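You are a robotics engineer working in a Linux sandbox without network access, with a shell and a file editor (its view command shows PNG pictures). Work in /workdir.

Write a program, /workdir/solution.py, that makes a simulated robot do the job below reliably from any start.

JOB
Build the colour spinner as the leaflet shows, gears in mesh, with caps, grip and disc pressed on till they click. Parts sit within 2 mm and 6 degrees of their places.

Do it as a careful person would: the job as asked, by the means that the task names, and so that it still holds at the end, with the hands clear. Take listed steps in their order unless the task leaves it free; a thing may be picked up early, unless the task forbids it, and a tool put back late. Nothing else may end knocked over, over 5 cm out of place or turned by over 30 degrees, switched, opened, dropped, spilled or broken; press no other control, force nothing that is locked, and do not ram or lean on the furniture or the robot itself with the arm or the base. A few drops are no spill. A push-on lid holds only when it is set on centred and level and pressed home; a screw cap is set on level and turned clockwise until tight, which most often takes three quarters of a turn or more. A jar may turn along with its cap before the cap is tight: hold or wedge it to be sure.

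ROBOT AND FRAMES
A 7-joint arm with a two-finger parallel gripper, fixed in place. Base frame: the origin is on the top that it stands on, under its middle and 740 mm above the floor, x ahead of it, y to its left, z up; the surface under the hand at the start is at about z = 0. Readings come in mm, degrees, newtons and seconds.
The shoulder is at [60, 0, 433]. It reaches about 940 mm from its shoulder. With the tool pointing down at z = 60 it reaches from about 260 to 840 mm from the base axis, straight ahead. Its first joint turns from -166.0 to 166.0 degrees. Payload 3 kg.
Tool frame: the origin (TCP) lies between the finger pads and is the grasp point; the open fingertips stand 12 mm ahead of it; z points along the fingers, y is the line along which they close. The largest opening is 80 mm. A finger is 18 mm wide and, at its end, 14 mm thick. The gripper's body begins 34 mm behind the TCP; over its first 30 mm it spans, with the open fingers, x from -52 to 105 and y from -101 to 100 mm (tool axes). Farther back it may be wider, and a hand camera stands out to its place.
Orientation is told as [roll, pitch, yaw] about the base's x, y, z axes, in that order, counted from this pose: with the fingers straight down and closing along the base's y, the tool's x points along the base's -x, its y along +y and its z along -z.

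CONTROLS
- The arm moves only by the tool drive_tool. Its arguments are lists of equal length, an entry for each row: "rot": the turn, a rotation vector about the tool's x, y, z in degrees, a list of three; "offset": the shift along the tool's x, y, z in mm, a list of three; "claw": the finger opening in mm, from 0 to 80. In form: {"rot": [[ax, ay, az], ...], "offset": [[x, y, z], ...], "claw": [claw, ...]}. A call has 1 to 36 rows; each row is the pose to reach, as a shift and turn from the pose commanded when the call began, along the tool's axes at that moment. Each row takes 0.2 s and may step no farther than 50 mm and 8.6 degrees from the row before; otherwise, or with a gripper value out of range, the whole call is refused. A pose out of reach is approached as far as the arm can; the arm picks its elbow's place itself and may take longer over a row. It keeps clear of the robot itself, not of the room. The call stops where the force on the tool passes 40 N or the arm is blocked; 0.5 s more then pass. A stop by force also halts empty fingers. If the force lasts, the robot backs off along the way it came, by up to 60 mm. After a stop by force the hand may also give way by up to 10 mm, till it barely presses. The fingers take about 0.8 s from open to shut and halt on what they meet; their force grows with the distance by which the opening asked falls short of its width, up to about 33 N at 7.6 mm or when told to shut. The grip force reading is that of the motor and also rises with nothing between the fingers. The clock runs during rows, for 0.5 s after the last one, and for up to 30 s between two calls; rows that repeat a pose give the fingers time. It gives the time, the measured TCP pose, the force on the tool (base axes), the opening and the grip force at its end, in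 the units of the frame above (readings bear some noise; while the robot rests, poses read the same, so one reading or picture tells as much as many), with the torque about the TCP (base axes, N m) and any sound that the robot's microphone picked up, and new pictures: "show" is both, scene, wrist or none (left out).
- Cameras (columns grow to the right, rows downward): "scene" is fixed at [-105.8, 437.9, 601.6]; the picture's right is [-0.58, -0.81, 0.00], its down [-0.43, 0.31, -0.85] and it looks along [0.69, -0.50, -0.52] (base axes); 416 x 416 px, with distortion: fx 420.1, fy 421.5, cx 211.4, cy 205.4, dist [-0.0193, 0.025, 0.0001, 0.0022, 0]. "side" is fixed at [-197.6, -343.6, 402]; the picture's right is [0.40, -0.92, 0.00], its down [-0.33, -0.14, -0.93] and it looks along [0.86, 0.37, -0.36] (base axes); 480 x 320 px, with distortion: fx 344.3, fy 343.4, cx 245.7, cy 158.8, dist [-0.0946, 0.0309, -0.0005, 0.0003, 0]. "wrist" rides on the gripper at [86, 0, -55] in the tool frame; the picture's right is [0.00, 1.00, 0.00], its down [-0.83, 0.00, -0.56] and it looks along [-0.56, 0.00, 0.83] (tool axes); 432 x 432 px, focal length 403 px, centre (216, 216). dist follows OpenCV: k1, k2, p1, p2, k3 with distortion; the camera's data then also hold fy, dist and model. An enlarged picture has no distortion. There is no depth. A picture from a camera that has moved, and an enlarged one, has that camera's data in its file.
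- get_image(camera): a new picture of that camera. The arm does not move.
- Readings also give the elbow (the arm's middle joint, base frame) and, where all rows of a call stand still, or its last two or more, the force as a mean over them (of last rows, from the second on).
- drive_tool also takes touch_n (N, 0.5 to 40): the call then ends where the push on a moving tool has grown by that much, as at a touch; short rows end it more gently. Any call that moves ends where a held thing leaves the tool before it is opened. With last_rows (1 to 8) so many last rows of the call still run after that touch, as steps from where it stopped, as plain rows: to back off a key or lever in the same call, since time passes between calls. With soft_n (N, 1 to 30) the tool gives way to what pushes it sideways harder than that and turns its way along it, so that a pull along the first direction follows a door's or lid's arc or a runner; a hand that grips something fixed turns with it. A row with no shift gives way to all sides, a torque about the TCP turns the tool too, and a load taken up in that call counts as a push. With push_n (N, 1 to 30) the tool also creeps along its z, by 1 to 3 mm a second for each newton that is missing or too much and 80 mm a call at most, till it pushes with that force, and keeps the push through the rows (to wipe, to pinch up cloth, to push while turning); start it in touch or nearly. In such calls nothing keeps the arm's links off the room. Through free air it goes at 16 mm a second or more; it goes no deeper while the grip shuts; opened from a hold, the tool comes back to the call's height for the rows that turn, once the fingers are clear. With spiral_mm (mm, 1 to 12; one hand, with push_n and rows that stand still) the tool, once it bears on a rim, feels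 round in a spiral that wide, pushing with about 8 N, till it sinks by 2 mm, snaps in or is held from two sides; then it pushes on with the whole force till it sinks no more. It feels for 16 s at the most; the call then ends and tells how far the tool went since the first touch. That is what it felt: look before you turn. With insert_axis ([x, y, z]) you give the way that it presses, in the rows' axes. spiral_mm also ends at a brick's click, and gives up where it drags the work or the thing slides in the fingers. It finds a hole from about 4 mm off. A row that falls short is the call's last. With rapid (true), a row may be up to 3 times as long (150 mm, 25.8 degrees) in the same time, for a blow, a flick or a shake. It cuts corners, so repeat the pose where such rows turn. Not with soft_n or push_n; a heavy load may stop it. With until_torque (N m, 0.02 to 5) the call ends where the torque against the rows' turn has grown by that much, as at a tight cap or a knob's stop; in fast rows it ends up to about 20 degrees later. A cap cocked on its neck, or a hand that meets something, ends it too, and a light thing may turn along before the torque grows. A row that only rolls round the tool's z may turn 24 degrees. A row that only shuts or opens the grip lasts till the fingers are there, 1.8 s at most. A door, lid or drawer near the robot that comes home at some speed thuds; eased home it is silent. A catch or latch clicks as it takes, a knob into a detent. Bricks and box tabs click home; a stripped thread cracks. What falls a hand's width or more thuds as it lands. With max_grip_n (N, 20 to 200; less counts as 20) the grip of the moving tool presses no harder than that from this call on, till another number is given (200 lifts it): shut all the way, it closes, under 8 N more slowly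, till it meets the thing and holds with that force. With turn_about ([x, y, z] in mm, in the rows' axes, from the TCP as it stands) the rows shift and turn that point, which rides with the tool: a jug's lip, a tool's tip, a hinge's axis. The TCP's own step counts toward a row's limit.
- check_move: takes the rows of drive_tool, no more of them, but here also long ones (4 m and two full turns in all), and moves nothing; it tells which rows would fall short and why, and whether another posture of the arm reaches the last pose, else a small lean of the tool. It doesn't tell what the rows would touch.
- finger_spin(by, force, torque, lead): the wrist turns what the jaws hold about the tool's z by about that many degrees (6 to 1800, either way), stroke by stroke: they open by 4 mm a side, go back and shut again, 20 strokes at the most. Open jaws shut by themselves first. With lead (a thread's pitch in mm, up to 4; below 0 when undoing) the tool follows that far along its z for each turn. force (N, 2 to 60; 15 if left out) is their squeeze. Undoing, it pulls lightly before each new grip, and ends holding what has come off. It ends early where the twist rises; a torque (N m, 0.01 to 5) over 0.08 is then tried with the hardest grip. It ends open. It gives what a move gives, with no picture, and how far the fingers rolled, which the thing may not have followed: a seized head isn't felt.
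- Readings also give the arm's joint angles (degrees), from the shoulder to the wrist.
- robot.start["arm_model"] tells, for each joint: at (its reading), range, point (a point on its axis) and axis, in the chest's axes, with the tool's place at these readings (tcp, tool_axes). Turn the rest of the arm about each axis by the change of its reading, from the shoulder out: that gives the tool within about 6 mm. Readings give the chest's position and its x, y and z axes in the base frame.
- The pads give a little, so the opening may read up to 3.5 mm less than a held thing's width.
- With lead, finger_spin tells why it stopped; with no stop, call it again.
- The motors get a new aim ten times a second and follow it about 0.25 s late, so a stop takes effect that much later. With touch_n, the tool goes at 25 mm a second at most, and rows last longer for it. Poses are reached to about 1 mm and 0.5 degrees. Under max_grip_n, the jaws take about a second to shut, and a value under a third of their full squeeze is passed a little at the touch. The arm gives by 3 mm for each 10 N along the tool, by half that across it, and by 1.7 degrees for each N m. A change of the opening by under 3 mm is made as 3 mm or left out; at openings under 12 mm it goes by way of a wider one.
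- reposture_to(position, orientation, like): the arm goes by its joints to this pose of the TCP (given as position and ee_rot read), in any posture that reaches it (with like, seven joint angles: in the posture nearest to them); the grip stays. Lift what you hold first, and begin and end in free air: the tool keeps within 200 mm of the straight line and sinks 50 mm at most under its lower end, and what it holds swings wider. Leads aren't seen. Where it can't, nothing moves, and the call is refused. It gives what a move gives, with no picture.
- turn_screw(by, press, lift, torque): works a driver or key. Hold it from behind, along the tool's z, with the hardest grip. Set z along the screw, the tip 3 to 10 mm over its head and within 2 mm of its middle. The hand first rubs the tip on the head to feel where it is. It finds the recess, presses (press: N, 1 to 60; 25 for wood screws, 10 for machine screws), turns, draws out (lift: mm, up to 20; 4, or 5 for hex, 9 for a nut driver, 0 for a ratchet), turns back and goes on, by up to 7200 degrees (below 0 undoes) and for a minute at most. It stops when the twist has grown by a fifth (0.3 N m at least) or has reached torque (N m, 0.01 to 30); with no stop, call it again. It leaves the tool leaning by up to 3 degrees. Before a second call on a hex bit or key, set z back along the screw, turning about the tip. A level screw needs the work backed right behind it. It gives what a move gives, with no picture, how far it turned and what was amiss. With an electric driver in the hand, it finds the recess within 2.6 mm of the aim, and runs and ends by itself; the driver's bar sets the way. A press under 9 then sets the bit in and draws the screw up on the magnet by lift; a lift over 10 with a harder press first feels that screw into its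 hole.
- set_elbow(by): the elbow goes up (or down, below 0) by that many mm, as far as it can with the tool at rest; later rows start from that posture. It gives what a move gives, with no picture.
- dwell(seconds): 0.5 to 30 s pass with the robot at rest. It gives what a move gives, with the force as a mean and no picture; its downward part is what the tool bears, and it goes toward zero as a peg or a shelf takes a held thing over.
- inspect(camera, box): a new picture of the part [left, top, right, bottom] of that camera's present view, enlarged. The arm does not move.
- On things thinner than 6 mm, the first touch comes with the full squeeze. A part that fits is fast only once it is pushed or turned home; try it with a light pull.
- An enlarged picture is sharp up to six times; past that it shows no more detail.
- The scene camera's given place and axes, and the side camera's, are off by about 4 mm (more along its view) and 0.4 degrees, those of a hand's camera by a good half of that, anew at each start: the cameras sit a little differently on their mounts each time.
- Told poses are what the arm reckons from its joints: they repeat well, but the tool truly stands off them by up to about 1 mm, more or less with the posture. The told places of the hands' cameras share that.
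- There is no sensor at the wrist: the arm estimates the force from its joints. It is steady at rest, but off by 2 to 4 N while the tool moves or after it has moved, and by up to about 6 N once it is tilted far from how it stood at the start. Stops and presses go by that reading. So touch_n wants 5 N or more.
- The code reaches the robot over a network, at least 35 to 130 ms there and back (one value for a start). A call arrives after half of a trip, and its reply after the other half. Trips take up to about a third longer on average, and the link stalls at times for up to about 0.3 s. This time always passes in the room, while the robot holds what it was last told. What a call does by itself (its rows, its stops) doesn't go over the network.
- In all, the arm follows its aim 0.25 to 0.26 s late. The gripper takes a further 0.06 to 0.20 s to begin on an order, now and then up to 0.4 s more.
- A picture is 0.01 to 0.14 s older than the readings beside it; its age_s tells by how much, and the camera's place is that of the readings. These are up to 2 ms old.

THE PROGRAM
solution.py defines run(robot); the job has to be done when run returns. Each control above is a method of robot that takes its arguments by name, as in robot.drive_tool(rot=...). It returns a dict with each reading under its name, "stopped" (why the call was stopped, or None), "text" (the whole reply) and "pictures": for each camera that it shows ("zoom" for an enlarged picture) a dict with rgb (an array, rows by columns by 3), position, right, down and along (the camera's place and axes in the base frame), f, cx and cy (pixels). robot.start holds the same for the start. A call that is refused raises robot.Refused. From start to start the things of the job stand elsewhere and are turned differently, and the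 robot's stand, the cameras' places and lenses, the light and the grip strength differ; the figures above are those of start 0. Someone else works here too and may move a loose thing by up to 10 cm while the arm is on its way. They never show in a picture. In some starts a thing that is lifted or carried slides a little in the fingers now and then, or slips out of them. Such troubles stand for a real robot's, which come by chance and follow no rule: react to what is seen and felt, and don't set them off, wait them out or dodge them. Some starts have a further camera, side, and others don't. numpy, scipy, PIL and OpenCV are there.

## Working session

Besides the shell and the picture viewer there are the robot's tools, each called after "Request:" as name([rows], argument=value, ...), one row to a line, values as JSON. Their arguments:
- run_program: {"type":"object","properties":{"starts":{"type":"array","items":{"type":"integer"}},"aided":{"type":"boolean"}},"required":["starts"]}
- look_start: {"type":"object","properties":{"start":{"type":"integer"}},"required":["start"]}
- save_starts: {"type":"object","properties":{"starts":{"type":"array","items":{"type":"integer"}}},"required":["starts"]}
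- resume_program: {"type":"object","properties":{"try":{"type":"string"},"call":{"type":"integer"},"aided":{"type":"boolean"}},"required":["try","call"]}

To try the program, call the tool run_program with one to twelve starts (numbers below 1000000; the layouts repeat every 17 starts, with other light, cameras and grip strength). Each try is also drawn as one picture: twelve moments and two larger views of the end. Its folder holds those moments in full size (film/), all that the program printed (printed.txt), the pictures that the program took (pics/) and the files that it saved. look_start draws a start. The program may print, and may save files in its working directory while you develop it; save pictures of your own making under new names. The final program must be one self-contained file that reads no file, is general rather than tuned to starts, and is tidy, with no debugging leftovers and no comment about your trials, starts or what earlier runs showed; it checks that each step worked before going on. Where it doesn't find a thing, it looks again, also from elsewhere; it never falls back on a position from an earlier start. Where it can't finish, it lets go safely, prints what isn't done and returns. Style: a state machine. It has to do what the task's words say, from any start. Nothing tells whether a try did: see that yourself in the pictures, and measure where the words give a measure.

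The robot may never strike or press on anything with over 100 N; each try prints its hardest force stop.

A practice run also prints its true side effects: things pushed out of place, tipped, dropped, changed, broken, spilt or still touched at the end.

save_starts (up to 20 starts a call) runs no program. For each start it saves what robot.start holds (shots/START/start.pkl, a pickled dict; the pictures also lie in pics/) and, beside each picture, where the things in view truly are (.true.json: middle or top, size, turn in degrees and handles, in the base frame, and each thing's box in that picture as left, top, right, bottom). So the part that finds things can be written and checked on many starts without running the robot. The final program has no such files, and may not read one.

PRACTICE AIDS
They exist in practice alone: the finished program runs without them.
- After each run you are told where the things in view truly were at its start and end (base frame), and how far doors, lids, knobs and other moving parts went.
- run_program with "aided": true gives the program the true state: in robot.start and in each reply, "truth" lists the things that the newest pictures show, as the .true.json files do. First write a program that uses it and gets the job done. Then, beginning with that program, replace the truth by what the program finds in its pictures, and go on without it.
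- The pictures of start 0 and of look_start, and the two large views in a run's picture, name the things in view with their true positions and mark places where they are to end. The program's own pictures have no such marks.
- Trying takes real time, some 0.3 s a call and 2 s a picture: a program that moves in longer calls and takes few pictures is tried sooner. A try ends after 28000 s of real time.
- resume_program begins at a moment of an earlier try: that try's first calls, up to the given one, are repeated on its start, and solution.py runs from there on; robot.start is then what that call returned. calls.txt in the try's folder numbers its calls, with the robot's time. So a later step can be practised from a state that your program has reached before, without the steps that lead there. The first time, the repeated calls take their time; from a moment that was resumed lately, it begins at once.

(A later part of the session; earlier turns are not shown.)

View /workdir/runs/054_start218/grasp_replay.png

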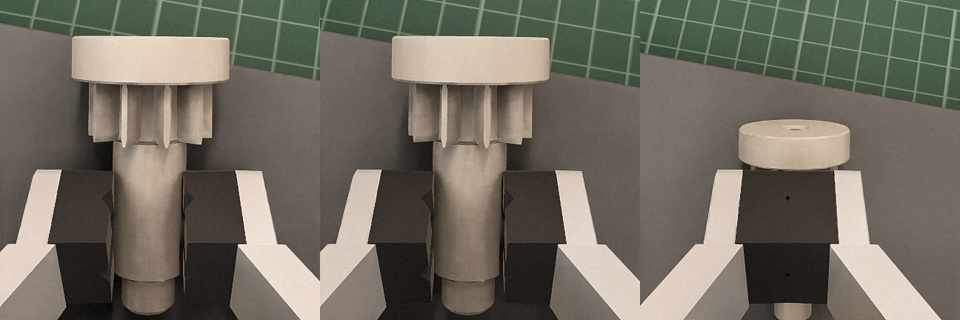

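Request:
run_program(starts=[224,225,226,227,228,229,230,231,232,233,234,235])

```text
start 224: the program ran to its end; ended at 618 s after 452 calls; force stops 0; side effects: none; picture: runs/055_start224/film.png
truly, at the start (base frame, mm): gear plate middle [343.0, -357.0, 46.0], turned 135.0 degrees; tall pinion middle [409.0, -265.0, 38.0], turned 50.0 degrees; short spacer middle [607.0, -439.0, 17.0], turned -96.0 degrees; medium spacer middle [194.0, -227.0, 22.0], turned 90.0 degrees; long spacer middle [509.0, -472.0, 27.0], turned 61.0 degrees; double gear middle [545.0, -561.0, 22.0], turned -173.0 degrees; double gear middle [152.0, -180.0, 22.0], turned 135.0 degrees; crank gear middle [106.0, -252.0, 13.0], turned 109.0 degrees; axle cap middle [660.0, -436.0, 7.0], turned -21.0 degrees; axle cap middle [186.0, -365.0, 7.0], turned -43.0 degrees; axle cap middle [262.0, -24.0, 7.0], turned 170.0 degrees; crank grip middle [259.0, -289.0, 20.0], turned -99.0 degrees; colour disc middle [490.0, -366.0, 18.0], turned 135.0 degrees; gear project board middle [371.0, -329.0, 10.0], turned 135.0 degrees
truly, at the end (base frame, mm): gear plate middle [343.0, -357.0, 46.0], turned 135.0 degrees; tall pinion middle [379.0, -393.0, 48.0], turned 51.0 degrees; medium spacer middle [331.0, -345.0, 32.0], turned 150.0 degrees; long spacer middle [306.0, -320.0, 37.0], turned 133.0 degrees; double gear middle [355.0, -369.0, 42.0], turned -175.0 degrees; double gear middle [331.0, -345.0, 52.0], turned 129.0 degrees; crank gear middle [307.0, -320.0, 65.0], turned 137.0 degrees; axle cap middle [331.0, -345.0, 68.0], turned -4.0 degrees; axle cap middle [355.0, -369.0, 58.0], turned -19.0 degrees; axle cap middle [306.0, -320.0, 78.0], turned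 169.0 degrees; crank grip middle [293.0, -308.0, 75.0], turned 118.0 degrees; colour disc middle [379.0, -393.0, 72.0], turned 135.0 degrees; gear project board middle [371.0, -329.0, 10.0], turned 135.0 degrees; colour spinner leaflet middle [216.0, -604.0, 133.0], turned 135.0 degrees
The colour spinner is built.

start 225: the program ran to its end; ended at 771 s after 537 calls; force stops 1, the hardest at 40 N; side effects: none; picture: runs/055_start225/film.png
truly, at the start (base frame, mm): gear plate middle [390.0, 308.0, 46.0], turned -135.0 degrees; tall pinion middle [307.0, 368.0, 38.0], turned 89.0 degrees; short spacer middle [479.0, 442.0, 17.0], turned 138.0 degrees; medium spacer middle [217.0, 193.0, 22.0], turned -38.0 degrees; long spacer middle [458.0, 549.0, 27.0], turned -92.0 degrees; double gear middle [542.0, 497.0, 22.0], turned -107.0 degrees; double gear middle [212.0, 118.0, 22.0], turned -135.0 degrees; crank gear middle [287.0, 144.0, 25.0], turned 36.0 degrees; axle cap middle [492.0, 567.0, 19.0], turned 69.0 degrees; axle cap middle [513.0, 401.0, 19.0], turned 50.0 degrees; axle cap middle [101.0, 231.0, 7.0], turned -135.0 degrees; crank grip middle [544.0, 309.0, 8.0], turned 162.0 degrees; colour disc middle [399.0, 455.0, 18.0], turned -135.0 degrees; gear project board middle [362.0, 336.0, 10.0], turned -135.0 degrees; colour spinner leaflet middle [599.0, 108.0, 133.0], turned -138.0 degrees
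truly, at the end (base frame, mm): gear plate middle [390.0, 308.0, 46.0], turned -135.0 degrees; tall pinion middle [427.0, 344.0, 48.0], turned 109.0 degrees; short spacer middle [402.0, 320.0, 27.0], turned -175.0 degrees; medium spacer middle [378.0, 295.0, 32.0], turned -44.0 degrees; long spacer middle [353.0, 271.0, 37.0], turned -33.0 degrees; double gear middle [402.0, 320.0, 42.0], turned -89.0 degrees; double gear middle [378.0, 295.0, 52.0], turned -106.0 degrees; crank gear middle [353.0, 271.0, 65.0], turned -135.0 degrees; axle cap middle [378.0, 295.0, 68.0], turned 68.0 degrees; axle cap middle [402.0, 320.0, 58.0], turned 44.0 degrees; axle cap middle [353.0, 271.0, 78.0], turned -150.0 degrees; crank grip middle [340.0, 259.0, 75.0], turned 56.0 degrees; colour disc middle [427.0, 344.0, 72.0], turned -135.0 degrees; gear project board middle [362.0, 336.0, 10.0], turned -135.0 degrees; colour spinner leaflet middle [599.0, 108.0, 133.0], turned -138.0 degrees
The colour spinner is built.

start 226: the program ran to its end; ended at 681 s after 507 calls; force stops 0; side effects: none; picture: runs/055_start226/film.png
truly, at the start (base frame, mm): gear plate middle [495.0, -60.0, 46.0], turned -180.0 degrees; tall pinion middle [646.0, -142.0, 26.0], turned 55.0 degrees; short spacer middle [740.0, 115.0, 5.0], turned -105.0 degrees; medium spacer middle [270.0, 0.0, 22.0], turned -52.0 degrees; long spacer middle [695.0, 105.0, 15.0], turned 75.0 degrees; double gear middle [729.0, -10.0, 22.0], turned 157.0 degrees; double gear middle [235.0, -70.0, 22.0], turned -180.0 degrees; crank gear middle [326.0, -113.0, 25.0], turned 130.0 degrees; axle cap middle [660.0, 41.0, 19.0], turned -165.0 degrees; axle cap middle [553.0, 55.0, 19.0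], turned 30.0 degrees; axle cap middle [212.0, 65.0, 19.0], turned 92.0 degrees; crank grip middle [385.0, -9.0, 20.0], turned 95.0 degrees; colour disc middle [605.0, 38.0, 18.0], turned -180.0 degrees; gear project board middle [495.0, -20.0, 10.0], turned -180.0 degrees; colour spinner leaflet middle [531.0, -337.0, 133.0], turned -172.0 degrees
truly, at the end (base frame, mm): gear plate middle [495.0, -60.0, 46.0], turned 180.0 degrees; tall pinion middle [547.0, -60.0, 48.0], turned 56.0 degrees; short spacer middle [512.0, -60.0, 27.0], turned -69.0 degrees; medium spacer middle [478.0, -60.0, 32.0], turned -11.0 degrees; long spacer middle [444.0, -60.0, 37.0], turned 144.0 degrees; double gear middle [513.0, -60.0, 42.0], turned 172.0 degrees; double gear middle [478.0, -60.0, 52.0], turned -175.0 degrees; crank gear middle [444.0, -60.0, 65.0], turned 180.0 degrees; axle cap middle [478.0, -60.0, 68.0], turned -165.0 degrees; axle cap middle [513.0, -60.0, 58.0], turned 32.0 degrees; axle cap middle [444.0, -60.0, 78.0], turned 92.0 degrees; crank grip middle [426.0, -60.0, 75.0], turned -164.0 degrees; colour disc middle [547.0, -60.0, 72.0], turned -172.0 degrees; gear project board middle [495.0, -20.0, 10.0], turned -180.0 degrees; colour spinner leaflet middle [531.0, -337.0, 133.0], turned -172.0 degrees
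The colour spinner is built.

start 227: the program ran to its end; ended at 545 s after 428 calls; force stops 0; side effects: none; picture: runs/055_start227/film.png
truly, at the start (base frame, mm): gear plate middle [495.0, -60.0, 46.0], turned -180.0 degrees; tall pinion middle [631.0, -100.0, 38.0], turned 59.0 degrees; short spacer middle [712.0, 118.0, 5.0], turned -158.0 degrees; medium spacer middle [308.0, -17.0, 22.0], turned -64.0 degrees; long spacer middle [668.0, 74.0, 27.0], turned 113.0 degrees; double gear middle [782.0, -45.0, 22.0], turned 138.0 degrees; double gear middle [235.0, -70.0, 22.0], turned -180.0 degrees; crank gear middle [288.0, -162.0, 13.0], turned 41.0 degrees; axle cap middle [657.0, 111.0, 7.0], turned -106.0 degrees; axle cap middle [380.0, 6.0, 19.0], turned 6.0 degrees; axle cap middle [249.0, 2.0, 19.0], turned 46.0 degrees; crank grip middle [466.0, 58.0, 20.0], turned -82.0 degrees; colour disc middle [605.0, 38.0, 18.0], turned -180.0 degrees; colour spinner leaflet middle [598.0, -343.0, 133.0], turned -178.0 degrees; gear project board middle [495.0, -20.0, 10.0], turned -180.0 degrees
truly, at the end (base frame, mm): gear plate middle [495.0, -60.0, 46.0], turned -180.0 degrees; tall pinion middle [547.0, -60.0, 48.0], turned 58.0 degrees; short spacer middle [513.0, -60.0, 27.0], turned -80.0 degrees; medium spacer middle [478.0, -60.0, 32.0], turned 3.0 degrees; long spacer middle [444.0, -60.0, 37.0], turned -173.0 degrees; double gear middle [513.0, -60.0, 42.0], turned 171.0 degrees; double gear middle [478.0, -60.0, 52.0], turned -174.0 degrees; crank gear middle [444.0, -60.0, 65.0], turned 179.0 degrees; axle cap middle [478.0, -60.0, 68.0], turned -90.0 degrees; axle cap middle [513.0, -60.0, 58.0], turned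 30.0 degrees; axle cap middle [444.0, -60.0, 78.0], turned 71.0 degrees; crank grip middle [426.0, -60.0, 75.0], turned -168.0 degrees; colour disc middle [547.0, -60.0, 72.0], turned -180.0 degrees; gear project board middle [495.0, -20.0, 10.0], turned -180.0 degrees; colour spinner leaflet middle [598.0, -343.0, 133.0], turned -178.0 degrees
The colour spinner is built.

start 228: the program ran to its end; ended at 574 s after 440 calls; force stops 1, the hardest at 42 N; side effects: none; picture: runs/055_start228/film.png
truly, at the start (base frame, mm): gear plate middle [428.0, 272.0, 46.0], turned -135.0 degrees; tall pinion middle [605.0, 312.0, 26.0], turned -168.0 degrees; short spacer middle [523.0, 579.0, 5.0], turned 145.0 degrees; medium spacer middle [251.0, 176.0, 22.0], turned 167.0 degrees; long spacer middle [481.0, 552.0, 15.0], turned 65.0 degrees; double gear middle [608.0, 508.0, 22.0], turned 172.0 degrees; double gear middle [251.0, 81.0, 22.0], turned -135.0 degrees; crank gear middle [346.0, 115.0, 25.0], turned -19.0 degrees; axle cap middle [532.0, 443.0, 19.0], turned -70.0 degrees; axle cap middle [420.0, 135.0, 7.0], turned 84.0 degrees; axle cap middle [198.0, 132.0, 19.0], turned -150.0 degrees; crank grip middle [247.0, 245.0, 20.0], turned 174.0 degrees; colour disc middle [436.0, 419.0, 18.0], turned -135.0 degrees; gear project board middle [400.0, 301.0, 10.0], turned -135.0 degrees
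truly, at the end (base frame, mm): gear plate middle [429.0, 272.0, 46.0], turned -135.0 degrees; tall pinion middle [465.0, 308.0, 48.0], turned -140.0 degrees; short spacer middle [441.0, 284.0, 27.0], turned -129.0 degrees; medium spacer middle [417.0, 259.0, 32.0], turned -145.0 degrees; long spacer middle [392.0, 235.0, 37.0], turned 125.0 degrees; double gear middle [441.0, 284.0, 42.0], turned 165.0 degrees; double gear middle [417.0, 259.0, 52.0], turned -108.0 degrees; crank gear middle [392.0, 235.0, 65.0], turned -134.0 degrees; axle cap middle [416.0, 259.0, 68.0], turned -52.0 degrees; axle cap middle [441.0, 284.0, 58.0], turned 107.0 degrees; axle cap middle [392.0, 235.0, 78.0], turned -126.0 degrees; crank grip middle [380.0, 222.0, 75.0], turned 43.0 degrees; colour disc middle [465.0, 308.0, 72.0], turned -135.0 degrees; gear project board middle [400.0, 301.0, 10.0], turned -135.0 degrees; colour spinner leaflet middle [692.0, 127.0, 133.0], turned -145.0 degrees
The colour spinner is built.

start 229: the program ran to its end; ended at 603 s after 452 calls; force stops 0; side effects: none; picture: runs/055_start229/film.png
truly, at the start (base frame, mm): gear plate middle [495.0, -60.0, 46.0], turned -180.0 degrees; tall pinion middle [624.0, -62.0, 38.0], turned 74.0 degrees; short spacer middle [770.0, 113.0, 5.0], turned -19.0 degrees; medium spacer middle [305.0, 7.0, 22.0], turned 81.0 degrees; long spacer middle [679.0, 108.0, 15.0], turned 14.0 degrees; double gear middle [728.0, -36.0, 22.0], turned -105.0 degrees; double gear middle [235.0, -70.0, 22.0], turned -180.0 degrees; crank gear middle [301.0, -157.0, 13.0], turned 162.0 degrees; axle cap middle [774.0, 54.0, 19.0], turned 104.0 degrees; axle cap middle [444.0, 37.0,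 19.0], turned -30.0 degrees; axle cap middle [229.0, -136.0, 7.0], turned 106.0 degrees; crank grip middle [633.0, -150.0, 8.0], turned -31.0 degrees; colour disc middle [605.0, 38.0, 18.0], turned -180.0 degrees; colour spinner leaflet middle [506.0, -351.0, 133.0], turned 169.0 degrees; gear project board middle [495.0, -20.0, 10.0], turned -180.0 degrees
truly, at the end (base frame, mm): gear plate middle [495.0, -60.0, 46.0], turned -180.0 degrees; tall pinion middle [547.0, -59.0, 48.0], turned 75.0 degrees; medium spacer middle [477.0, -60.0, 32.0], turned 147.0 degrees; long spacer middle [443.0, -60.0, 37.0], turned 74.0 degrees; double gear middle [512.0, -60.0, 42.0], turned -76.0 degrees; double gear middle [478.0, -60.0, 52.0], turned -180.0 degrees; crank gear middle [443.0, -60.0, 65.0], turned -179.0 degrees; axle cap middle [443.0, -60.0, 78.0], turned 140.0 degrees; axle cap middle [512.0, -60.0, 58.0], turned -6.0 degrees; axle cap middle [477.0, -60.0, 68.0], turned 137.0 degrees; crank grip middle [425.0, -60.0, 75.0], turned 42.0 degrees; colour disc middle [547.0, -59.0, 72.0], turned -180.0 degrees; gear project board middle [495.0, -20.0, 10.0], turned -180.0 degrees; colour spinner leaflet middle [506.0, -351.0, 133.0], turned 169.0 degrees
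The colour spinner is built.

start 230: the program ran to its end; ended at 326 s after 235 calls; force stops 0; side effects: none; picture: runs/055_start230/film.png
truly, at the start (base frame, mm): gear plate middle [392.0, 308.0, 46.0], turned -135.0 degrees; tall pinion middle [522.0, 369.0, 38.0], turned -77.0 degrees; short spacer middle [380.0, 526.0, 5.0], turned 40.0 degrees; medium spacer middle [207.0, 244.0, 22.0], turned -140.0 degrees; long spacer middle [532.0, 533.0, 27.0], turned 175.0 degrees; double gear middle [563.0, 458.0, 22.0], turned 77.0 degrees; double gear middle [216.0, 117.0, 22.0], turned -135.0 degrees; crank gear middle [320.0, 87.0, 13.0], turned -134.0 degrees; axle cap middle [462.0, 619.0, 7.0], turned 65.0 degrees; axle cap middle [340.0, 428.0, 19.0], turned -43.0 degrees; axle cap middle [231.0, 62.0, 19.0], turned 159.0 degrees; crank grip middle [229.0, 307.0, 20.0], turned -69.0 degrees; colour disc middle [401.0, 455.0, 18.0], turned -135.0 degrees; colour spinner leaflet middle [639.0, 191.0, 133.0], turned -131.0 degrees
truly, at the end (base frame, mm): gear plate middle [392.0, 308.0, 46.0], turned -135.0 degrees; tall pinion middle [429.0, 344.0, 48.0], turned -77.0 degrees; short spacer middle [405.0, 320.0, 27.0], turned 106.0 degrees; medium spacer middle [380.0, 296.0, 32.0], turned -80.0 degrees; long spacer middle [532.0, 533.0, 27.0], turned 175.0 degrees; double gear middle [405.0, 320.0, 42.0], turned 81.0 degrees; double gear middle [215.0, 117.0, 22.0], turned -135.0 degrees; crank gear middle [320.0, 87.0, 13.0], turned -134.0 degrees; axle cap middle [462.0, 619.0, 7.0], turned 65.0 degrees; axle cap middle [340.0, 428.0, 19.0], turned -43.0 degrees; axle cap middle [231.0, 62.0, 19.0], turned 159.0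 degrees; crank grip middle [230.0, 306.0, 20.0], turned -45.0 degrees; colour disc middle [401.0, 455.0, 18.0], turned -135.0 degrees; gear project board middle [364.0, 336.0, 10.0], turned -135.0 degrees; orange t-shirt middle [274.0, -204.0, 32.0], its own corners (two of the hem, then the upper outer ends) [[215.0, -152.0, 1.0], [272.0, -196.0, 1.0], [239.0, -309.0, 1.0], [289.0, -111.0, 1.0]], the middle of its top edge [317.0, -279.0, 5.0], 20% lying open; colour spinner leaflet middle [639.0, 191.0, 133.0], turned -131.0 degrees
Not done: yellow gear on axle C; long spacer on axle D; crank gear on axle D; axle cap on axle B; axle cap on axle C; axle cap on axle D; crank grip on the crank gear; colour disc on the tall pinion

start 231: the program ran to its end; ended at 667 s after 486 calls; force stops 0; side effects: none; picture: runs/055_start231/film.png
truly, at the start (base frame, mm): gear plate middle [495.0, -110.0, 46.0], turned -180.0 degrees; tall pinion middle [628.0, -235.0, 11.0], turned 177.0 degrees; short spacer middle [690.0, 8.0, 17.0], turned -167.0 degrees; medium spacer middle [273.0, -20.0, 22.0], turned -166.0 degrees; long spacer middle [767.0, -10.0, 27.0], turned 44.0 degrees; double gear middle [755.0, -120.0, 22.0], turned -180.0 degrees; double gear middle [235.0, -120.0, 22.0], turned -180.0 degrees; crank gear middle [253.0, -206.0, 13.0], turned -112.0 degrees; axle cap middle [702.0, -54.0, 19.0], turned 56.0 degrees; axle cap middle [653.0, -109.0, 19.0], turned -139.0 degrees; axle cap middle [244.0, 56.0, 7.0], turned 29.0 degrees; crank grip middle [489.0, 13.0, 20.0], turned 132.0 degrees; colour disc middle [605.0, -12.0, 18.0], turned -180.0 degrees; colour spinner leaflet middle [559.0, -403.0, 133.0], turned 163.0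 degrees; gear project board middle [495.0, -70.0, 10.0], turned -180.0 degrees; orange t-shirt middle [50.0, -388.0, 32.0], its own corners (two of the hem, then the upper outer ends) [[45.0, -309.0, 1.0], [53.0, -381.0, 1.0], [-49.0, -437.0, 1.0], [126.0, -333.0, 1.0]], the middle of its top edge [27.0, -472.0, 5.0], 20% lying open
truly, at the end (base frame, mm): gear plate middle [496.0, -110.0, 46.0], turned -180.0 degrees; tall pinion middle [547.0, -110.0, 48.0], turned -180.0 degrees; short spacer middle [513.0, -110.0, 27.0], turned -90.0 degrees; medium spacer middle [478.0, -110.0, 32.0], turned 158.0 degrees; long spacer middle [444.0, -110.0, 37.0], turned 104.0 degrees; double gear middle [513.0, -110.0, 42.0], turned -167.0 degrees; double gear middle [478.0, -110.0, 52.0], turned -152.0 degrees; crank gear middle [444.0, -110.0, 65.0], turned -179.0 degrees; axle cap middle [478.0, -110.0, 68.0], turned 74.0 degrees; axle cap middle [513.0, -110.0, 58.0], turned -114.0 degrees; axle cap middle [444.0, -110.0, 78.0], turned 59.0 degrees; crank grip middle [426.0, -110.0, 75.0], turned -163.0 degrees; colour disc middle [547.0, -110.0, 72.0], turned -180.0 degrees; gear project board middle [495.0, -70.0, 10.0], turned -180.0 degrees; colour spinner leaflet middle [559.0, -403.0, 133.0], turned 163.0 degrees
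The colour spinner is built.

start 232: the program ran to its end; ended at 644 s after 471 calls; force stops 0; side effects: none; picture: runs/055_start232/film.png
truly, at the start (base frame, mm): gear plate middle [343.0, -357.0, 46.0], turned 135.0 degrees; tall pinion middle [333.0, -223.0, 38.0], turned -35.0 degrees; short spacer middle [578.0, -428.0, 17.0], turned -18.0 degrees; medium spacer middle [247.0, -214.0, 22.0], turned 6.0 degrees; long spacer middle [491.0, -467.0, 27.0], turned 51.0 degrees; double gear middle [577.0, -543.0, 22.0], turned 136.0 degrees; double gear middle [152.0, -180.0, 22.0], turned 135.0 degrees; crank gear middle [161.0, -271.0, 22.0], turned 49.0 degrees; axle cap middle [652.0, -457.0, 7.0], turned 53.0 degrees; axle cap middle [259.0, -256.0, 19.0], turned -152.0 degrees; axle cap middle [192.0, -104.0, 19.0], turned -171.0 degrees; crank grip middle [374.0, -255.0, 19.0], turned -69.0 degrees; colour disc middle [490.0, -366.0, 18.0], turned 135.0 degrees; colour spinner leaflet middle [240.0, -619.0, 133.0], turned 147.0 degrees; gear project board middle [371.0, -329.0, 10.0], turned 135.0 degrees
truly, at the end (base frame, mm): gear plate middle [343.0, -357.0, 46.0], turned 135.0 degrees; tall pinion middle [380.0, -394.0, 48.0], turned -33.0 degrees; short spacer middle [355.0, -370.0, 27.0], turned 48.0 degrees; medium spacer middle [331.0, -345.0, 32.0], turned 48.0 degrees; long spacer middle [307.0, -321.0, 37.0], turned 123.0 degrees; double gear middle [355.0, -370.0, 42.0], turned 161.0 degrees; double gear middle [331.0, -345.0, 52.0], turned 139.0 degrees; crank gear middle [307.0, -321.0, 65.0], turned 135.0 degrees; axle cap middle [307.0, -321.0, 78.0], turned 127.0 degrees; axle cap middle [355.0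, -370.0, 58.0], turned -153.0 degrees; axle cap middle [331.0, -345.0, 68.0], turned 158.0 degrees; crank grip middle [294.0, -308.0, 75.0], turned -63.0 degrees; colour disc middle [380.0, -394.0, 72.0], turned 135.0 degrees; gear project board middle [371.0, -329.0, 10.0], turned 135.0 degrees; colour spinner leaflet middle [240.0, -619.0, 133.0], turned 147.0 degrees
The colour spinner is built.

start 233: the program ran to its end; ended at 593 s after 444 calls; force stops 3, the hardest at 47 N; side effects: none; picture: runs/055_start233/film.png
truly, at the start (base frame, mm): gear plate middle [495.0, -60.0, 46.0], turned -180.0 degrees; tall pinion middle [620.0, -148.0, 26.0], turned -42.0 degrees; short spacer middle [651.0, 111.0, 5.0], turned 141.0 degrees; medium spacer middle [280.0, 23.0, 22.0], turned 12.0 degrees; long spacer middle [662.0, 50.0, 27.0], turned -66.0 degrees; double gear middle [760.0, -26.0, 22.0], turned -43.0 degrees; double gear middle [235.0, -70.0, 22.0], turned -180.0 degrees; crank gear middle [271.0, -161.0, 13.0], turned 97.0 degrees; axle cap middle [698.0, 111.0, 7.0], turned 121.0 degrees; axle cap middle [382.0, -77.0, 19.0], turned 69.0 degrees; axle cap middle [231.0, 74.0, 19.0], turned -151.0 degrees; crank grip middle [493.0, 46.0, 20.0], turned -79.0 degrees; colour disc middle [605.0, 38.0, 18.0], turned -180.0 degrees; gear project board middle [495.0, -20.0, 10.0], turned -180.0 degrees; colour spinner leaflet middle [516.0, -328.0, 133.0], turned -178.0 degrees
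truly, at the end (base frame, mm): gear plate middle [494.0, -60.0, 46.0], turned -180.0 degrees; tall pinion middle [546.0, -60.0, 48.0], turned -43.0 degrees; short spacer middle [512.0, -60.0, 27.0], turned -153.0 degrees; medium spacer middle [477.0, -60.0, 32.0], turned -52.0 degrees; long spacer middle [443.0, -60.0, 37.0], turned 6.0 degrees; double gear middle [512.0, -60.0, 42.0], turned -11.0 degrees; double gear middle [477.0, -60.0, 52.0], turned -178.0 degrees; crank gear middle [443.0, -60.0, 65.0], turned -179.0 degrees; axle cap middle [477.0, -60.0, 68.0], turned 140.0 degrees; axle cap middle [512.0, -60.0, 58.0], turned 69.0 degrees; axle cap middle [443.0, -60.0, 78.0], turned -151.0 degrees; crank grip middle [425.0, -60.0, 75.0], turned -103.0 degrees; colour disc middle [546.0, -60.0, 72.0], turned -180.0 degrees; gear project board middle [495.0, -20.0, 10.0], turned -180.0 degrees; colour spinner leaflet middle [516.0, -328.0, 133.0], turned -178.0 degrees
The colour spinner is built.

start 234: the program ran to its end; ended at 636 s after 460 calls; force stops 0; side effects: none; picture: runs/055_start234/film.png
truly, at the start (base frame, mm): gear plate middle [495.0, -60.0, 46.0], turned -180.0 degrees; tall pinion middle [634.0, -142.0, 26.0], turned -138.0 degrees; short spacer middle [751.0, 36.0, 17.0], turned 87.0 degrees; medium spacer middle [300.0, 35.0, 22.0], turned -180.0 degrees; long spacer middle [699.0, 79.0, 27.0], turned 100.0 degrees; double gear middle [787.0, -24.0, 22.0], turned 18.0 degrees; double gear middle [235.0, -70.0, 22.0], turned -180.0 degrees; crank gear middle [333.0, -27.0, 25.0], turned -19.0 degrees; axle cap middle [715.0, 9.0, 19.0], turned -103.0 degrees; axle cap middle [368.0, -83.0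, 19.0], turned -95.0 degrees; axle cap middle [230.0, 9.0, 19.0], turned -33.0 degrees; crank grip middle [364.0, -139.0, 7.0], turned -78.0 degrees; colour disc middle [605.0, 38.0, 18.0], turned -180.0 degrees; colour spinner leaflet middle [526.0, -307.0, 133.0], turned -179.0 degrees; gear project board middle [495.0, -20.0, 10.0], turned -180.0 degrees
truly, at the end (base frame, mm): gear plate middle [495.0, -60.0, 46.0], turned 180.0 degrees; tall pinion middle [546.0, -60.0, 48.0], turned -139.0 degrees; short spacer middle [512.0, -60.0, 27.0], turned 104.0 degrees; medium spacer middle [477.0, -60.0, 32.0], turned -113.0 degrees; long spacer middle [443.0, -60.0, 37.0], turned 158.0 degrees; double gear middle [512.0, -60.0, 42.0], turned 28.0 degrees; double gear middle [477.0, -60.0, 52.0], turned -176.0 degrees; crank gear middle [443.0, -60.0, 65.0], turned 179.0 degrees; axle cap middle [477.0, -60.0, 68.0], turned -86.0 degrees; axle cap middle [512.0, -60.0, 58.0], turned -95.0 degrees; axle cap middle [443.0, -60.0, 78.0], turned -20.0 degrees; crank grip middle [425.0, -59.0, 75.0], turned -74.0 degrees; colour disc middle [546.0, -60.0, 72.0], turned -180.0 degrees; gear project board middle [495.0, -20.0, 10.0], turned -180.0 degrees; colour spinner leaflet middle [526.0, -307.0, 133.0], turned -179.0 degrees
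The colour spinner is built.

start 235: the program ran to its end; ended at 659 s after 490 calls; force stops 0; side effects: none; picture: runs/055_start235/film.png
truly, at the start (base frame, mm): gear plate middle [308.0, -393.0, 46.0], turned 135.0 degrees; tall pinion middle [338.0, -600.0, 11.0], turned 106.0 degrees; short spacer middle [612.0, -463.0, 5.0], turned 113.0 degrees; medium spacer middle [203.0, -237.0, 22.0], turned 55.0 degrees; long spacer middle [518.0, -388.0, 15.0], turned 101.0 degrees; double gear middle [471.0, -560.0, 22.0], turned 61.0 degrees; double gear middle [117.0, -216.0, 22.0], turned 135.0 degrees; crank gear middle [87.0, -323.0, 13.0], turned 54.0 degrees; axle cap middle [575.0, -423.0, 7.0], turned -98.0 degrees; axle cap middle [233.0, -272.0, 19.0], turned -62.0 degrees; axle cap middle [173.0, -175.0, 19.0], turned -117.0 degrees; crank grip middle [374.0, -279.0, 20.0], turned -152.0 degrees; colour disc middle [455.0, -401.0, 18.0], turned 135.0 degrees; colour spinner leaflet middle [143.0, -612.0, 133.0], turned 134.0 degrees; gear project board middle [336.0, -364.0, 10.0], turned 135.0 degrees
truly, at the end (base frame, mm): gear plate middle [308.0, -393.0, 46.0], turned 135.0 degrees; tall pinion middle [344.0, -430.0, 48.0], turned 75.0 degrees; short spacer middle [320.0, -405.0, 27.0], turned -169.0 degrees; medium spacer middle [295.0, -381.0, 32.0], turned 144.0 degrees; long spacer middle [271.0, -357.0, 37.0], turned 179.0 degrees; double gear middle [320.0, -405.0, 42.0], turned 72.0 degrees; double gear middle [296.0, -381.0, 52.0], turned 143.0 degrees; crank gear middle [271.0, -357.0, 65.0], turned 134.0 degrees; axle cap middle [271.0, -356.0, 78.0], turned -56.0 degrees; axle cap middle [320.0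, -405.0, 58.0], turned -38.0 degrees; axle cap middle [295.0, -381.0, 68.0], turned -106.0 degrees; crank grip middle [258.0, -344.0, 75.0], turned -90.0 degrees; colour disc middle [344.0, -430.0, 72.0], turned 128.0 degrees; gear project board middle [336.0, -365.0, 10.0], turned 135.0 degrees; colour spinner leaflet middle [143.0, -612.0, 133.0], turned 134.0 degrees
The colour spinner is built.
```

```bash
cd /workdir && cat runs/055_start230/printed.txt; echo ----; tail -n 90 runs/055_start230/calls.txt | cut -c1-220; ls runs/055_start230/pics | tail -n 40
```

```text
Not done: yellow gear on axle C; long spacer on axle D; crank gear on axle D; axle cap on axle B; axle cap on axle C; axle cap on axle D; crank grip on the crank gear; colour disc on the tall pinion
----
146 179.3 s dwell
147 179.4 s inspect
148 179.6 s inspect
149 185.1 s set_elbow
150 185.2 s check_move
151 187.0 s drive_tool
152 188.1 s dwell
153 188.2 s inspect
154 193.2 s drive_tool
155 196.2 s drive_tool
156 197.6 s drive_tool
157 198.6 s drive_tool
158 199.6 s drive_tool
159 202.0 s set_elbow
160 202.2 s check_move
161 206.6 s drive_tool
162 207.7 s dwell
163 207.8 s inspect
164 208.2 s inspect
165 209.4 s drive_tool
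166 210.6 s drive_tool
167 211.6 s drive_tool
168 215.0 s drive_tool
169 216.2 s drive_tool
170 217.2 s drive_tool
171 217.9 s drive_tool
172 218.2 s check_move
173 221.1 s drive_tool
174 222.2 s dwell
175 222.3 s inspect
176 222.5 s inspect
177 225.1 s set_elbow
178 225.6 s check_move
179 228.2 s drive_tool
180 229.3 s dwell
181 229.4 s inspect
182 233.6 s drive_tool
183 236.8 s drive_tool
184 238.0 s drive_tool
185 239.0 s drive_tool
186 240.3 s drive_tool
187 241.3 s set_elbow
188 242.6 s check_move
189 244.8 s set_elbow
190 246.2 s check_move
191 248.4 s set_elbow
192 249.8 s check_move
193 252.0 s set_elbow
194 253.3 s check_move
195 255.5 s set_elbow
196 256.9 s check_move
197 259.1 s set_elbow
198 260.4 s check_move
199 262.6 s set_elbow
200 263.9 s check_move
201 266.1 s set_elbow
202 267.5 s check_move
203 269.7 s set_elbow
204 271.1 s check_move
205 273.2 s set_elbow
206 274.5 s check_move
207 276.8 s set_elbow
208 278.2 s check_move
209 280.3 s set_elbow
210 281.6 s check_move
211 283.8 s set_elbow
212 285.1 s check_move
213 287.3 s set_elbow
214 288.5 s check_move
215 290.6 s set_elbow
216 291.9 s check_move
217 294.1 s set_elbow
218 295.6 s check_move
219 297.8 s set_elbow
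220 299.1 s check_move
221 301.4 s set_elbow
222 302.7 s check_move
223 304.9 s set_elbow
224 306.2 s check_move
225 308.4 s set_elbow
226 309.8 s check_move
227 312.1 s set_elbow
228 313.6 s check_move
229 318.4 s drive_tool
230 319.6 s drive_tool
231 320.6 s drive_tool
232 321.5 s drive_tool
233 322.5 s set_elbow
234 323.9 s check_move
235 325.5 s drive_tool
095_zoom.json
095_zoom.png
096_zoom.json
096_zoom.png
110_zoom.json
110_zoom.png
111_zoom.json
111_zoom.png
117_zoom.json
117_zoom.png
128_zoom.json
128_zoom.png
129_zoom.json
129_zoom.png
141_zoom.json
141_zoom.png
142_zoom.json
142_zoom.png
148_zoom.json
148_zoom.png
158_zoom.json
158_zoom.png
159_zoom.json
159_zoom.png
172_zoom.json
172_zoom.png
173_zoom.json
173_zoom.png
179_zoom.json
179_zoom.png
190_zoom.json
190_zoom.png
191_zoom.json
191_zoom.png
204_zoom.json
204_zoom.png
205_zoom.json
205_zoom.png
210_zoom.json
210_zoom.png
```

View /workdir/runs/055_start230/film.png

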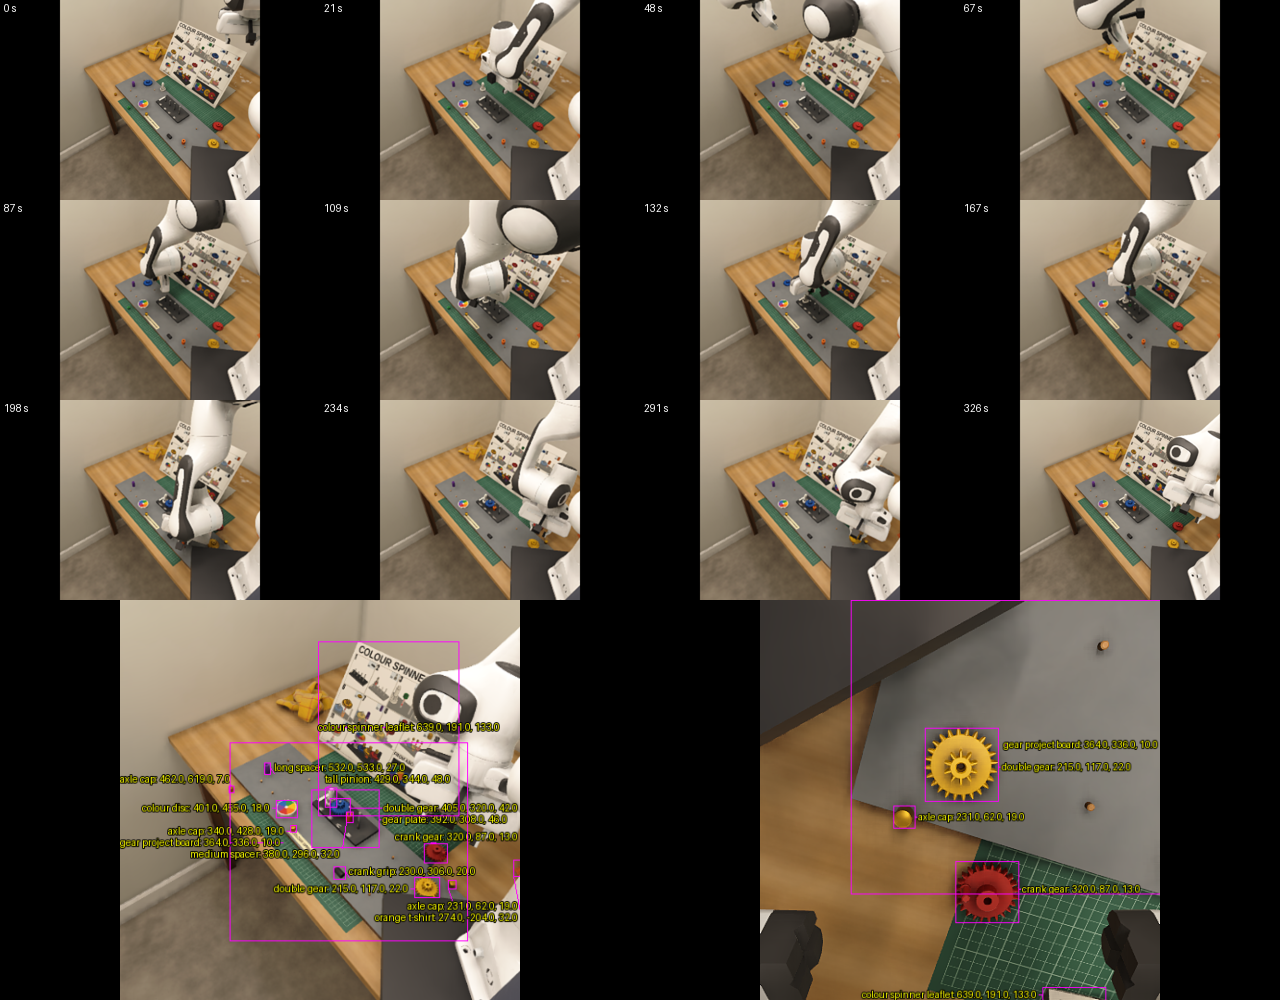

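```bash
cd /workdir && ls src dev; cat dev/build.sh; wc -l src/*; grep -n "set_elbow\|check_move\|reposture" solution.py
```

```text
dev:
an.py
ba.py
base.py
bench.py
benches.pkl
build.sh
cal.pkl
col.py
collect.py
data.py
draw.py
drop.py
e1.py
e2.py
e3.py
e4.py
e5.py
e6.py
ed.py
exp_head.py
grid.py
layouts.pkl
lg.sh
lib.py
mkresume.py
prof.py
rect.py
refit.py
solution_027.py
solution_final_042.py
solution_final_053.py
t_all.py
t_ba.py
t_bal.py
t_cal.py
t_cal2.py
t_dbg.py
t_dims.py
t_dims2.py
t_disc.py
t_drops.py
t_face.py
t_fit.py
t_flip.py
t_inside.py
t_look.py
t_marks.py
t_plan.py
t_plate.py
t_rand.py
t_regress.py
t_room.py
t_spot.py
t_stand.py
t_tip.py
tail.py
views.py
x1.py
x2.py

src:
a_core.py
b_robot.py
c_kit.py
d_view.py
e_fit.py
f_spot.py
g_plan.py
h_eye.py
i_builder.py
#!/bin/bash
cd /workdir; cat src/*.py > solution.py; [ "$1" = final ] || cat dev/tail.py >> solution.py; [ -n "$2" ] && cat $2 >> solution.py; python3 -m py_compile solution.py && rm -rf __pycache__
   153 src/a_core.py
   219 src/b_robot.py
   176 src/c_kit.py
   177 src/d_view.py
   249 src/e_fit.py
    60 src/f_spot.py
   576 src/g_plan.py
   136 src/h_eye.py
   468 src/i_builder.py
  2214 total
351:        return 'would fall short' not in self.robot.check_move(**self.rows(poses))['text']
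369:            self.take(self.robot.set_elbow(by=150), self.aim)
```

```bash
cd /workdir && ls runs/055_start230; sed -n 1,330p solution.py
```

```text
calls.txt
film
film.png
pics
printed.txt
solution.py
"""Builds the colour spinner: finds the kit with the wrist camera and fits its parts in the leaflet's order.

Lengths are in mm and angles in degrees. A pose is a 4 x 4 matrix. A part's frame has its origin in
the middle of its foot and z along its bore. The plate's frame lies on the table under the plate's
middle, with x from axle A to axle D.
"""
from collections import Counter
from copy import copy
from dataclasses import dataclass, replace
from enum import Enum, auto
from functools import lru_cache
from itertools import product

import cv2
import numpy as np
from scipy.optimize import least_squares
from scipy.spatial.transform import Rotation

X, Y, Z = np.eye(3)
DOWN = np.diag([-1.0, 1.0, -1.0])


# ---------------------------------------------------------------- geometry

def unit(v):
    return np.asarray(v, float) / np.linalg.norm(v)


def wrap(angle, period=360.0):
    return (angle + period / 2) % period - period / 2


def turn(vector):
    """The rotation matrix of a rotation vector."""
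    return cv2.Rodrigues(np.radians(np.asarray(vector, float)))[0]


def turn_vector(matrix):
    return Rotation.from_matrix(matrix).as_rotvec(degrees=True)


def swing(a, b):
    """The rotation vector of the shortest turn that takes direction a to direction b."""
    normal = np.cross(a, b)
    size = np.linalg.norm(normal)
    return (normal / size if size > 1e-9 else X) * np.degrees(np.arctan2(size, np.dot(a, b)))


def turn_between(a, b):
    """The angle by which two poses are turned against each other."""
    return float(np.degrees(np.arccos(np.clip((np.trace(a[:3, :3].T @ b[:3, :3]) - 1) / 2, -1, 1))))


def distance_between(a, b):
    return float(np.linalg.norm(a[:3, 3] - b[:3, 3]))


def heading(v):
    return float(np.degrees(np.arctan2(v[1], v[0])))


def pose(position=(0, 0, 0), axes=np.eye(3)):
    result = np.eye(4)
    result[:3, :3], result[:3, 3] = axes, position
    return result


def inverse(frame):
    return pose(-frame[:3, :3].T @ frame[:3, 3], frame[:3, :3].T)


def apply(frame, points):
    return np.asarray(points, float) @ frame[:3, :3].T + frame[:3, 3]


def shifted(frame, step):
    return pose(frame[:3, 3] + step, frame[:3, :3])


def turned_about(frame, point, vector):
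    return pose(point, turn(vector)) @ shifted(frame, -point)


def gap(a, b):
    """The level distance between two points."""
    return float(np.hypot(a[0] - b[0], a[1] - b[1]))


def tool_axes(yaw, pitch=0.0):
    """Fingers down, turned by yaw; a positive pitch raises the camera's side of the hand."""
    return turn(Z * yaw) @ turn(Y * pitch) @ DOWN


def lean_and_yaw(axes):
    lean = swing(-Z, axes[:, 2])
    return lean, heading(-(turn(-lean) @ axes)[:, 0])


def ring(radius, z, count=48, x=0.0):
    angles = np.arange(count) * 2 * np.pi / count
    return np.stack([x + radius * np.cos(angles), radius * np.sin(angles), np.full(count, float(z))], 1)


def box_skin(low, high, spacing):
    """Points on the faces of a box."""
    ticks = [np.linspace(a, b, int(np.ceil((b - a) / spacing)) + 1) for a, b in zip(low, high)]
    points = np.stack(np.meshgrid(*ticks), -1).reshape(-1, 3)
    return points[(np.isclose(points, low) | np.isclose(points, high)).any(1)]


class Solid:
    """A box or an upright cylinder about a pose, for distance checks."""

    def __init__(self, frame, half, round_=False):
        self.frame, self.half, self.round = frame, np.asarray(half, float), round_
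        self.middle = frame[:3, 3]
        self.reach = float(np.linalg.norm(self.half))
        self.top = self.middle[2] + float(np.abs(frame[2, :3]) @ self.half)

    @staticmethod
    def box(frame, low, high):
        low, high = np.asarray(low, float), np.asarray(high, float)
        return Solid(frame @ pose((low + high) / 2), (high - low) / 2)

    @staticmethod
    def rod(frame, radius, bottom, top, x=0.0, y=0.0):
        return Solid(frame @ pose((x, y, (bottom + top) / 2)), (radius, radius, (top - bottom) / 2), True)

    def distance(self, points):
        local = np.abs((points - self.middle) @ self.frame[:3, :3])
        if self.round:
            over = np.stack([np.hypot(local[..., 0], local[..., 1]), local[..., 2]], -1) - self.half[1:]
        else:
            over = local - self.half
        return np.linalg.norm(np.maximum(over, 0), axis=-1) + np.minimum(over.max(-1), 0)


def clearance(balls, solids, limit=30.0):
    """The least distance between balls (rows of x, y, z, radius) and solids, up to a limit."""
    middle = balls[:, :3].mean(0)
    spread = float((np.linalg.norm(balls[:, :3] - middle, axis=1) + balls[:, 3]).max())
    for solid in solids:
        if solid.distance(middle) - spread < limit:
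            limit = min(limit, float((solid.distance(balls[:, :3]) - balls[:, 3]).min()))
    return limit


def as_balls(points, radius):
    return np.column_stack([points, np.full(len(points), float(radius))])


def moved_balls(frame, balls):
    return np.column_stack([apply(frame, balls[:, :3]), balls[:, 3]])


# ---------------------------------------------------------------- the robot

TIP = 12.0
OPEN = 80.0
ROW_SHIFT, ROW_TURN = 42.0, 7.5
JOINT_ROOM = np.array([10, 10, 10, 7, 50, 8, 14])
CAMERA_MOUNT = pose((85.6, 0.0, -54.65), np.array([[0, 1, 0], [-0.8271, 0, -0.5621], [-0.5621, 0, 0.8271]]).T)
CAMERA_SLANT = 34.2
STAND = [Solid.box(np.eye(4), (-300, -131, 70), (150, 217, 102)),
         Solid.rod(np.eye(4), 105, 0, 100, 40),
         Solid.rod(np.eye(4), 85, 100, 500, 60)]


@lru_cache(maxsize=None)
def finger_balls(opening):
    pad = box_skin((-9, 0, -6), (9, 14, TIP), 2.3)
    pad[:, 2] = np.minimum(pad[:, 2], TIP + 7 - np.abs(pad[:, 0]))
    finger = np.vstack([as_balls(pad, 0), as_balls(box_skin((-10, 10, -34), (10, 26, -10), 4), 1)])
    finger[:, 1] += opening / 2
    return np.vstack([finger, finger * (1, -1, 1, 1)])


@lru_cache(maxsize=None)
def body_balls():
    """The gripper's body with the box on its back, the camera on its stalk and the flange."""
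    body = box_skin((-19, -102, -108), (19, 104, -34), 9)
    body[:, 0] *= 1 + (-34 - body[:, 2]) / 150
    camera = apply(CAMERA_MOUNT, box_skin((-13, -14, -27), (13, 14, -3), 7))
    return np.vstack([as_balls(np.vstack([body, camera, box_skin((-52, -13, -84), (-29, 13, -47), 7)]), 3),
                      as_balls(np.linspace((30, 0, -95), (85, 0, -73), 7), 9),
                      [[0, 0, -140, 52], [0, -55, -135, 40]]])


@lru_cache(maxsize=None)
def hand_balls(opening):
    return np.vstack([finger_balls(opening), body_balls()])


class Kinematics:
    """The arm's joint chain, to tell beforehand whether a pose lies well within reach."""

    def __init__(self, start):
        model, chest = start['arm_model'], np.array(start['chest position'])
        self.at = np.array(model['at'])
        self.low, self.high = np.array(model['range']).T
        self.points, self.axes = np.array(model['point']) + chest, np.array([unit(a) for a in model['axis']])
        self.tool = pose(np.array(model['tcp']) + chest, np.array(model['tool_axes']).T)
        self.shoulder = self.points[0]

    def chain(self, joints):
        frame, points, axes = np.eye(4), [], []
        for point, axis, change in zip(self.points, self.axes, joints - self.at):
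            points.append(apply(frame, point))
            axes.append(frame[:3, :3] @ axis)
            rotation = turn(axis * change)
            frame = frame @ pose(point - rotation @ point, rotation)
        return frame @ self.tool, np.array(points), np.array(axes)

    def azimuth(self, position):
        return heading(position - self.shoulder)

    def easiest_yaw(self, frame):
        return self.azimuth(frame[:3, 3]) - (self.low[6] + self.high[6]) / 2

    def unwound(self, frame):
        """The tool's lean and its yaw, the latter on the turn that the last joint can follow."""
        lean, yaw = lean_and_yaw(frame[:3, :3])
        middle = self.easiest_yaw(frame)
        return lean, middle + wrap(yaw - middle)

    def solve(self, frame, near=None):
        """Joint angles for a pose, or None: near the given ones, or else the plain posture, clear of all stops."""
        azimuth = self.azimuth(frame[:3, 3])
        if near is None:
            joints, room = np.array([azimuth, 30, 0, 125, 0, 30, azimuth - self.unwound(frame)[1]]), JOINT_ROOM
        else:
            joints, room = np.array(near), 0
        weights = np.array([1, 1, 0.25, 1, 0.7, 1, 1])
        for _ in range(30):
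            tool, points, axes = self.chain(joints)
            error = np.r_[frame[:3, 3] - tool[:3, 3], 4 * turn_vector(frame[:3, :3] @ tool[:3, :3].T)]
            if np.abs(error).max() < 1:
                plain = abs(joints[2]) < 45 and gap(points[5], self.shoulder) > 160
                return joints if plain or near is not None else None
            jacobian = np.vstack([np.radians(np.cross(axes, tool[:3, 3] - points)).T, 4 * axes.T]) * weights
            step = weights * (jacobian.T @ np.linalg.solve(jacobian @ jacobian.T + 0.02 * np.eye(6), error))
            joints = np.clip(joints + step * min(1, 25 / np.abs(step).max()), self.low + room, self.high - room)
        return None

    def sweep(self, corners):
        """The postures and poses, a row apart, that the arm passes as its joints go evenly through some postures."""
        postures = np.vstack([np.linspace(a, b, int(np.abs(b - a).max()) + 2) for a, b in zip(corners, corners[1:])])
        poses, rows = [self.chain(joints)[0] for joints in postures], [0]
        for index, frame in enumerate(poses):
            if distance_between(poses[rows[-1]], frame) > ROW_SHIFT or turn_between(poses[rows[-1]], frame) > ROW_TURN:
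                rows.append(index - 1)
        rows = rows[1:] + [len(poses) - 1]
        return postures[rows], [poses[index] for index in rows]

    def arm_balls(self, joints):
        """The wrist and the forearm."""
        tool, points, axes = self.chain(joints)
        wrist = points[5]
        return np.vstack([as_balls(np.linspace(wrist, apply(tool, (0, 0, -215)), 3), 62),
                          as_balls(np.linspace(wrist, wrist - 300 * axes[4], 6), 70),
                          as_balls(wrist + np.outer((-60, 60), axes[5]), 55)])


class Arm:
    """Moves the tool to poses of the base frame."""

    def __init__(self, robot):
        self.robot = robot
        self.kinematics = Kinematics(robot.start)
        self.claw = OPEN
        self.aim, self.clicks = None, 0
        self.offset, self.comparisons = np.zeros(3), 0
        self.take(robot.start, None)
        self.home_azimuth = heading(self.at[:3, 3])

    def take(self, reply, aim):
        """Takes in a reply, and keeps the estimate of the commanded pose close to the readings."""
        self.reply = reply
        axes = Rotation.from_euler('xyz', reply['ee_rot'], degrees=True).as_matrix() @ DOWN
        self.at = pose(reply['position'] + self.offset, axes)
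        self.joints, self.opening, self.stopped = reply['joint angles'], reply['opening'], reply['stopped']
        sounds = [line for line in reply['text'].splitlines() if line.startswith('heard')]
        self.clicks += any('snap' in sound or 'click' in sound for sound in sounds)
        self.arrived = aim is not None and not self.stopped and self.is_near(aim, 2.5, 1.3)
        if self.arrived:
            error = turn_vector(self.at[:3, :3] @ aim[:3, :3].T)
            self.aim = pose(aim[:3, 3] + 0.25 * (self.at - aim)[:3, 3], turn(0.25 * error) @ aim[:3, :3])
        else:
            self.aim = self.at
        return self.arrived

    def compare(self, camera):
        """Learns by how much the readings stand off the places told for the wrist camera."""
        self.comparisons += 1
        change = (camera @ inverse(CAMERA_MOUNT) - self.at)[:3, 3] / self.comparisons
        self.offset, self.at, self.aim = self.offset + change, shifted(self.at, change), shifted(self.aim, change)

    def make_up(self, share):
        """Lets the next move make up for a share of the last one's level error."""
        self.aim = shifted(self.aim, share * (self.at - self.aim)[:3, 3] * (1, 1, 0))

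    def is_near(self, frame, distance, angle):
        return distance_between(self.at, frame) < distance and turn_between(self.at, frame) < angle

    def rows(self, poses):
        steps, turns = [inverse(self.aim) @ frame for frame in poses], [np.zeros(3)]
        for step in steps:
            vector = turn_vector(step[:3, :3])
            long_way = vector * (1 - 360 / max(np.linalg.norm(vector), 1e-9))
            turns.append(min(vector, long_way, key=lambda way: np.linalg.norm(way - turns[-1])))
        return dict(rot=[vector.tolist() for vector in turns[1:]],
                    offset=[step[:3, 3].tolist() for step in steps], claw=[float(self.claw)] * len(steps))

    def follow(self, poses, **options):
        for first in range(0, len(poses), 23):
            batch = poses[first:first + 23]
            if not self.take(self.robot.drive_tool(**self.rows(batch), **options), batch[-1]):
                break
        return self.arrived

    def line(self, start, goal, step=ROW_SHIFT):
        shift, twist = (goal - start)[:3, 3], turn_vector(goal[:3, :3] @ start[:3, :3].T)
        count = int(np.ceil(max(np.linalg.norm(shift) / step, np.linalg.norm(twist) / ROW_TURN, 1e-6)))
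        return [pose(start[:3, 3] + shift * share, turn(twist * share) @ start[:3, :3])
                for share in np.arange(1, count + 1) / count]

    def arc(self, start, goal):
        """Poses from start to goal that keep round the shoulder and turn the way that the wrist can."""
        shoulder = self.kinematics.shoulder
```

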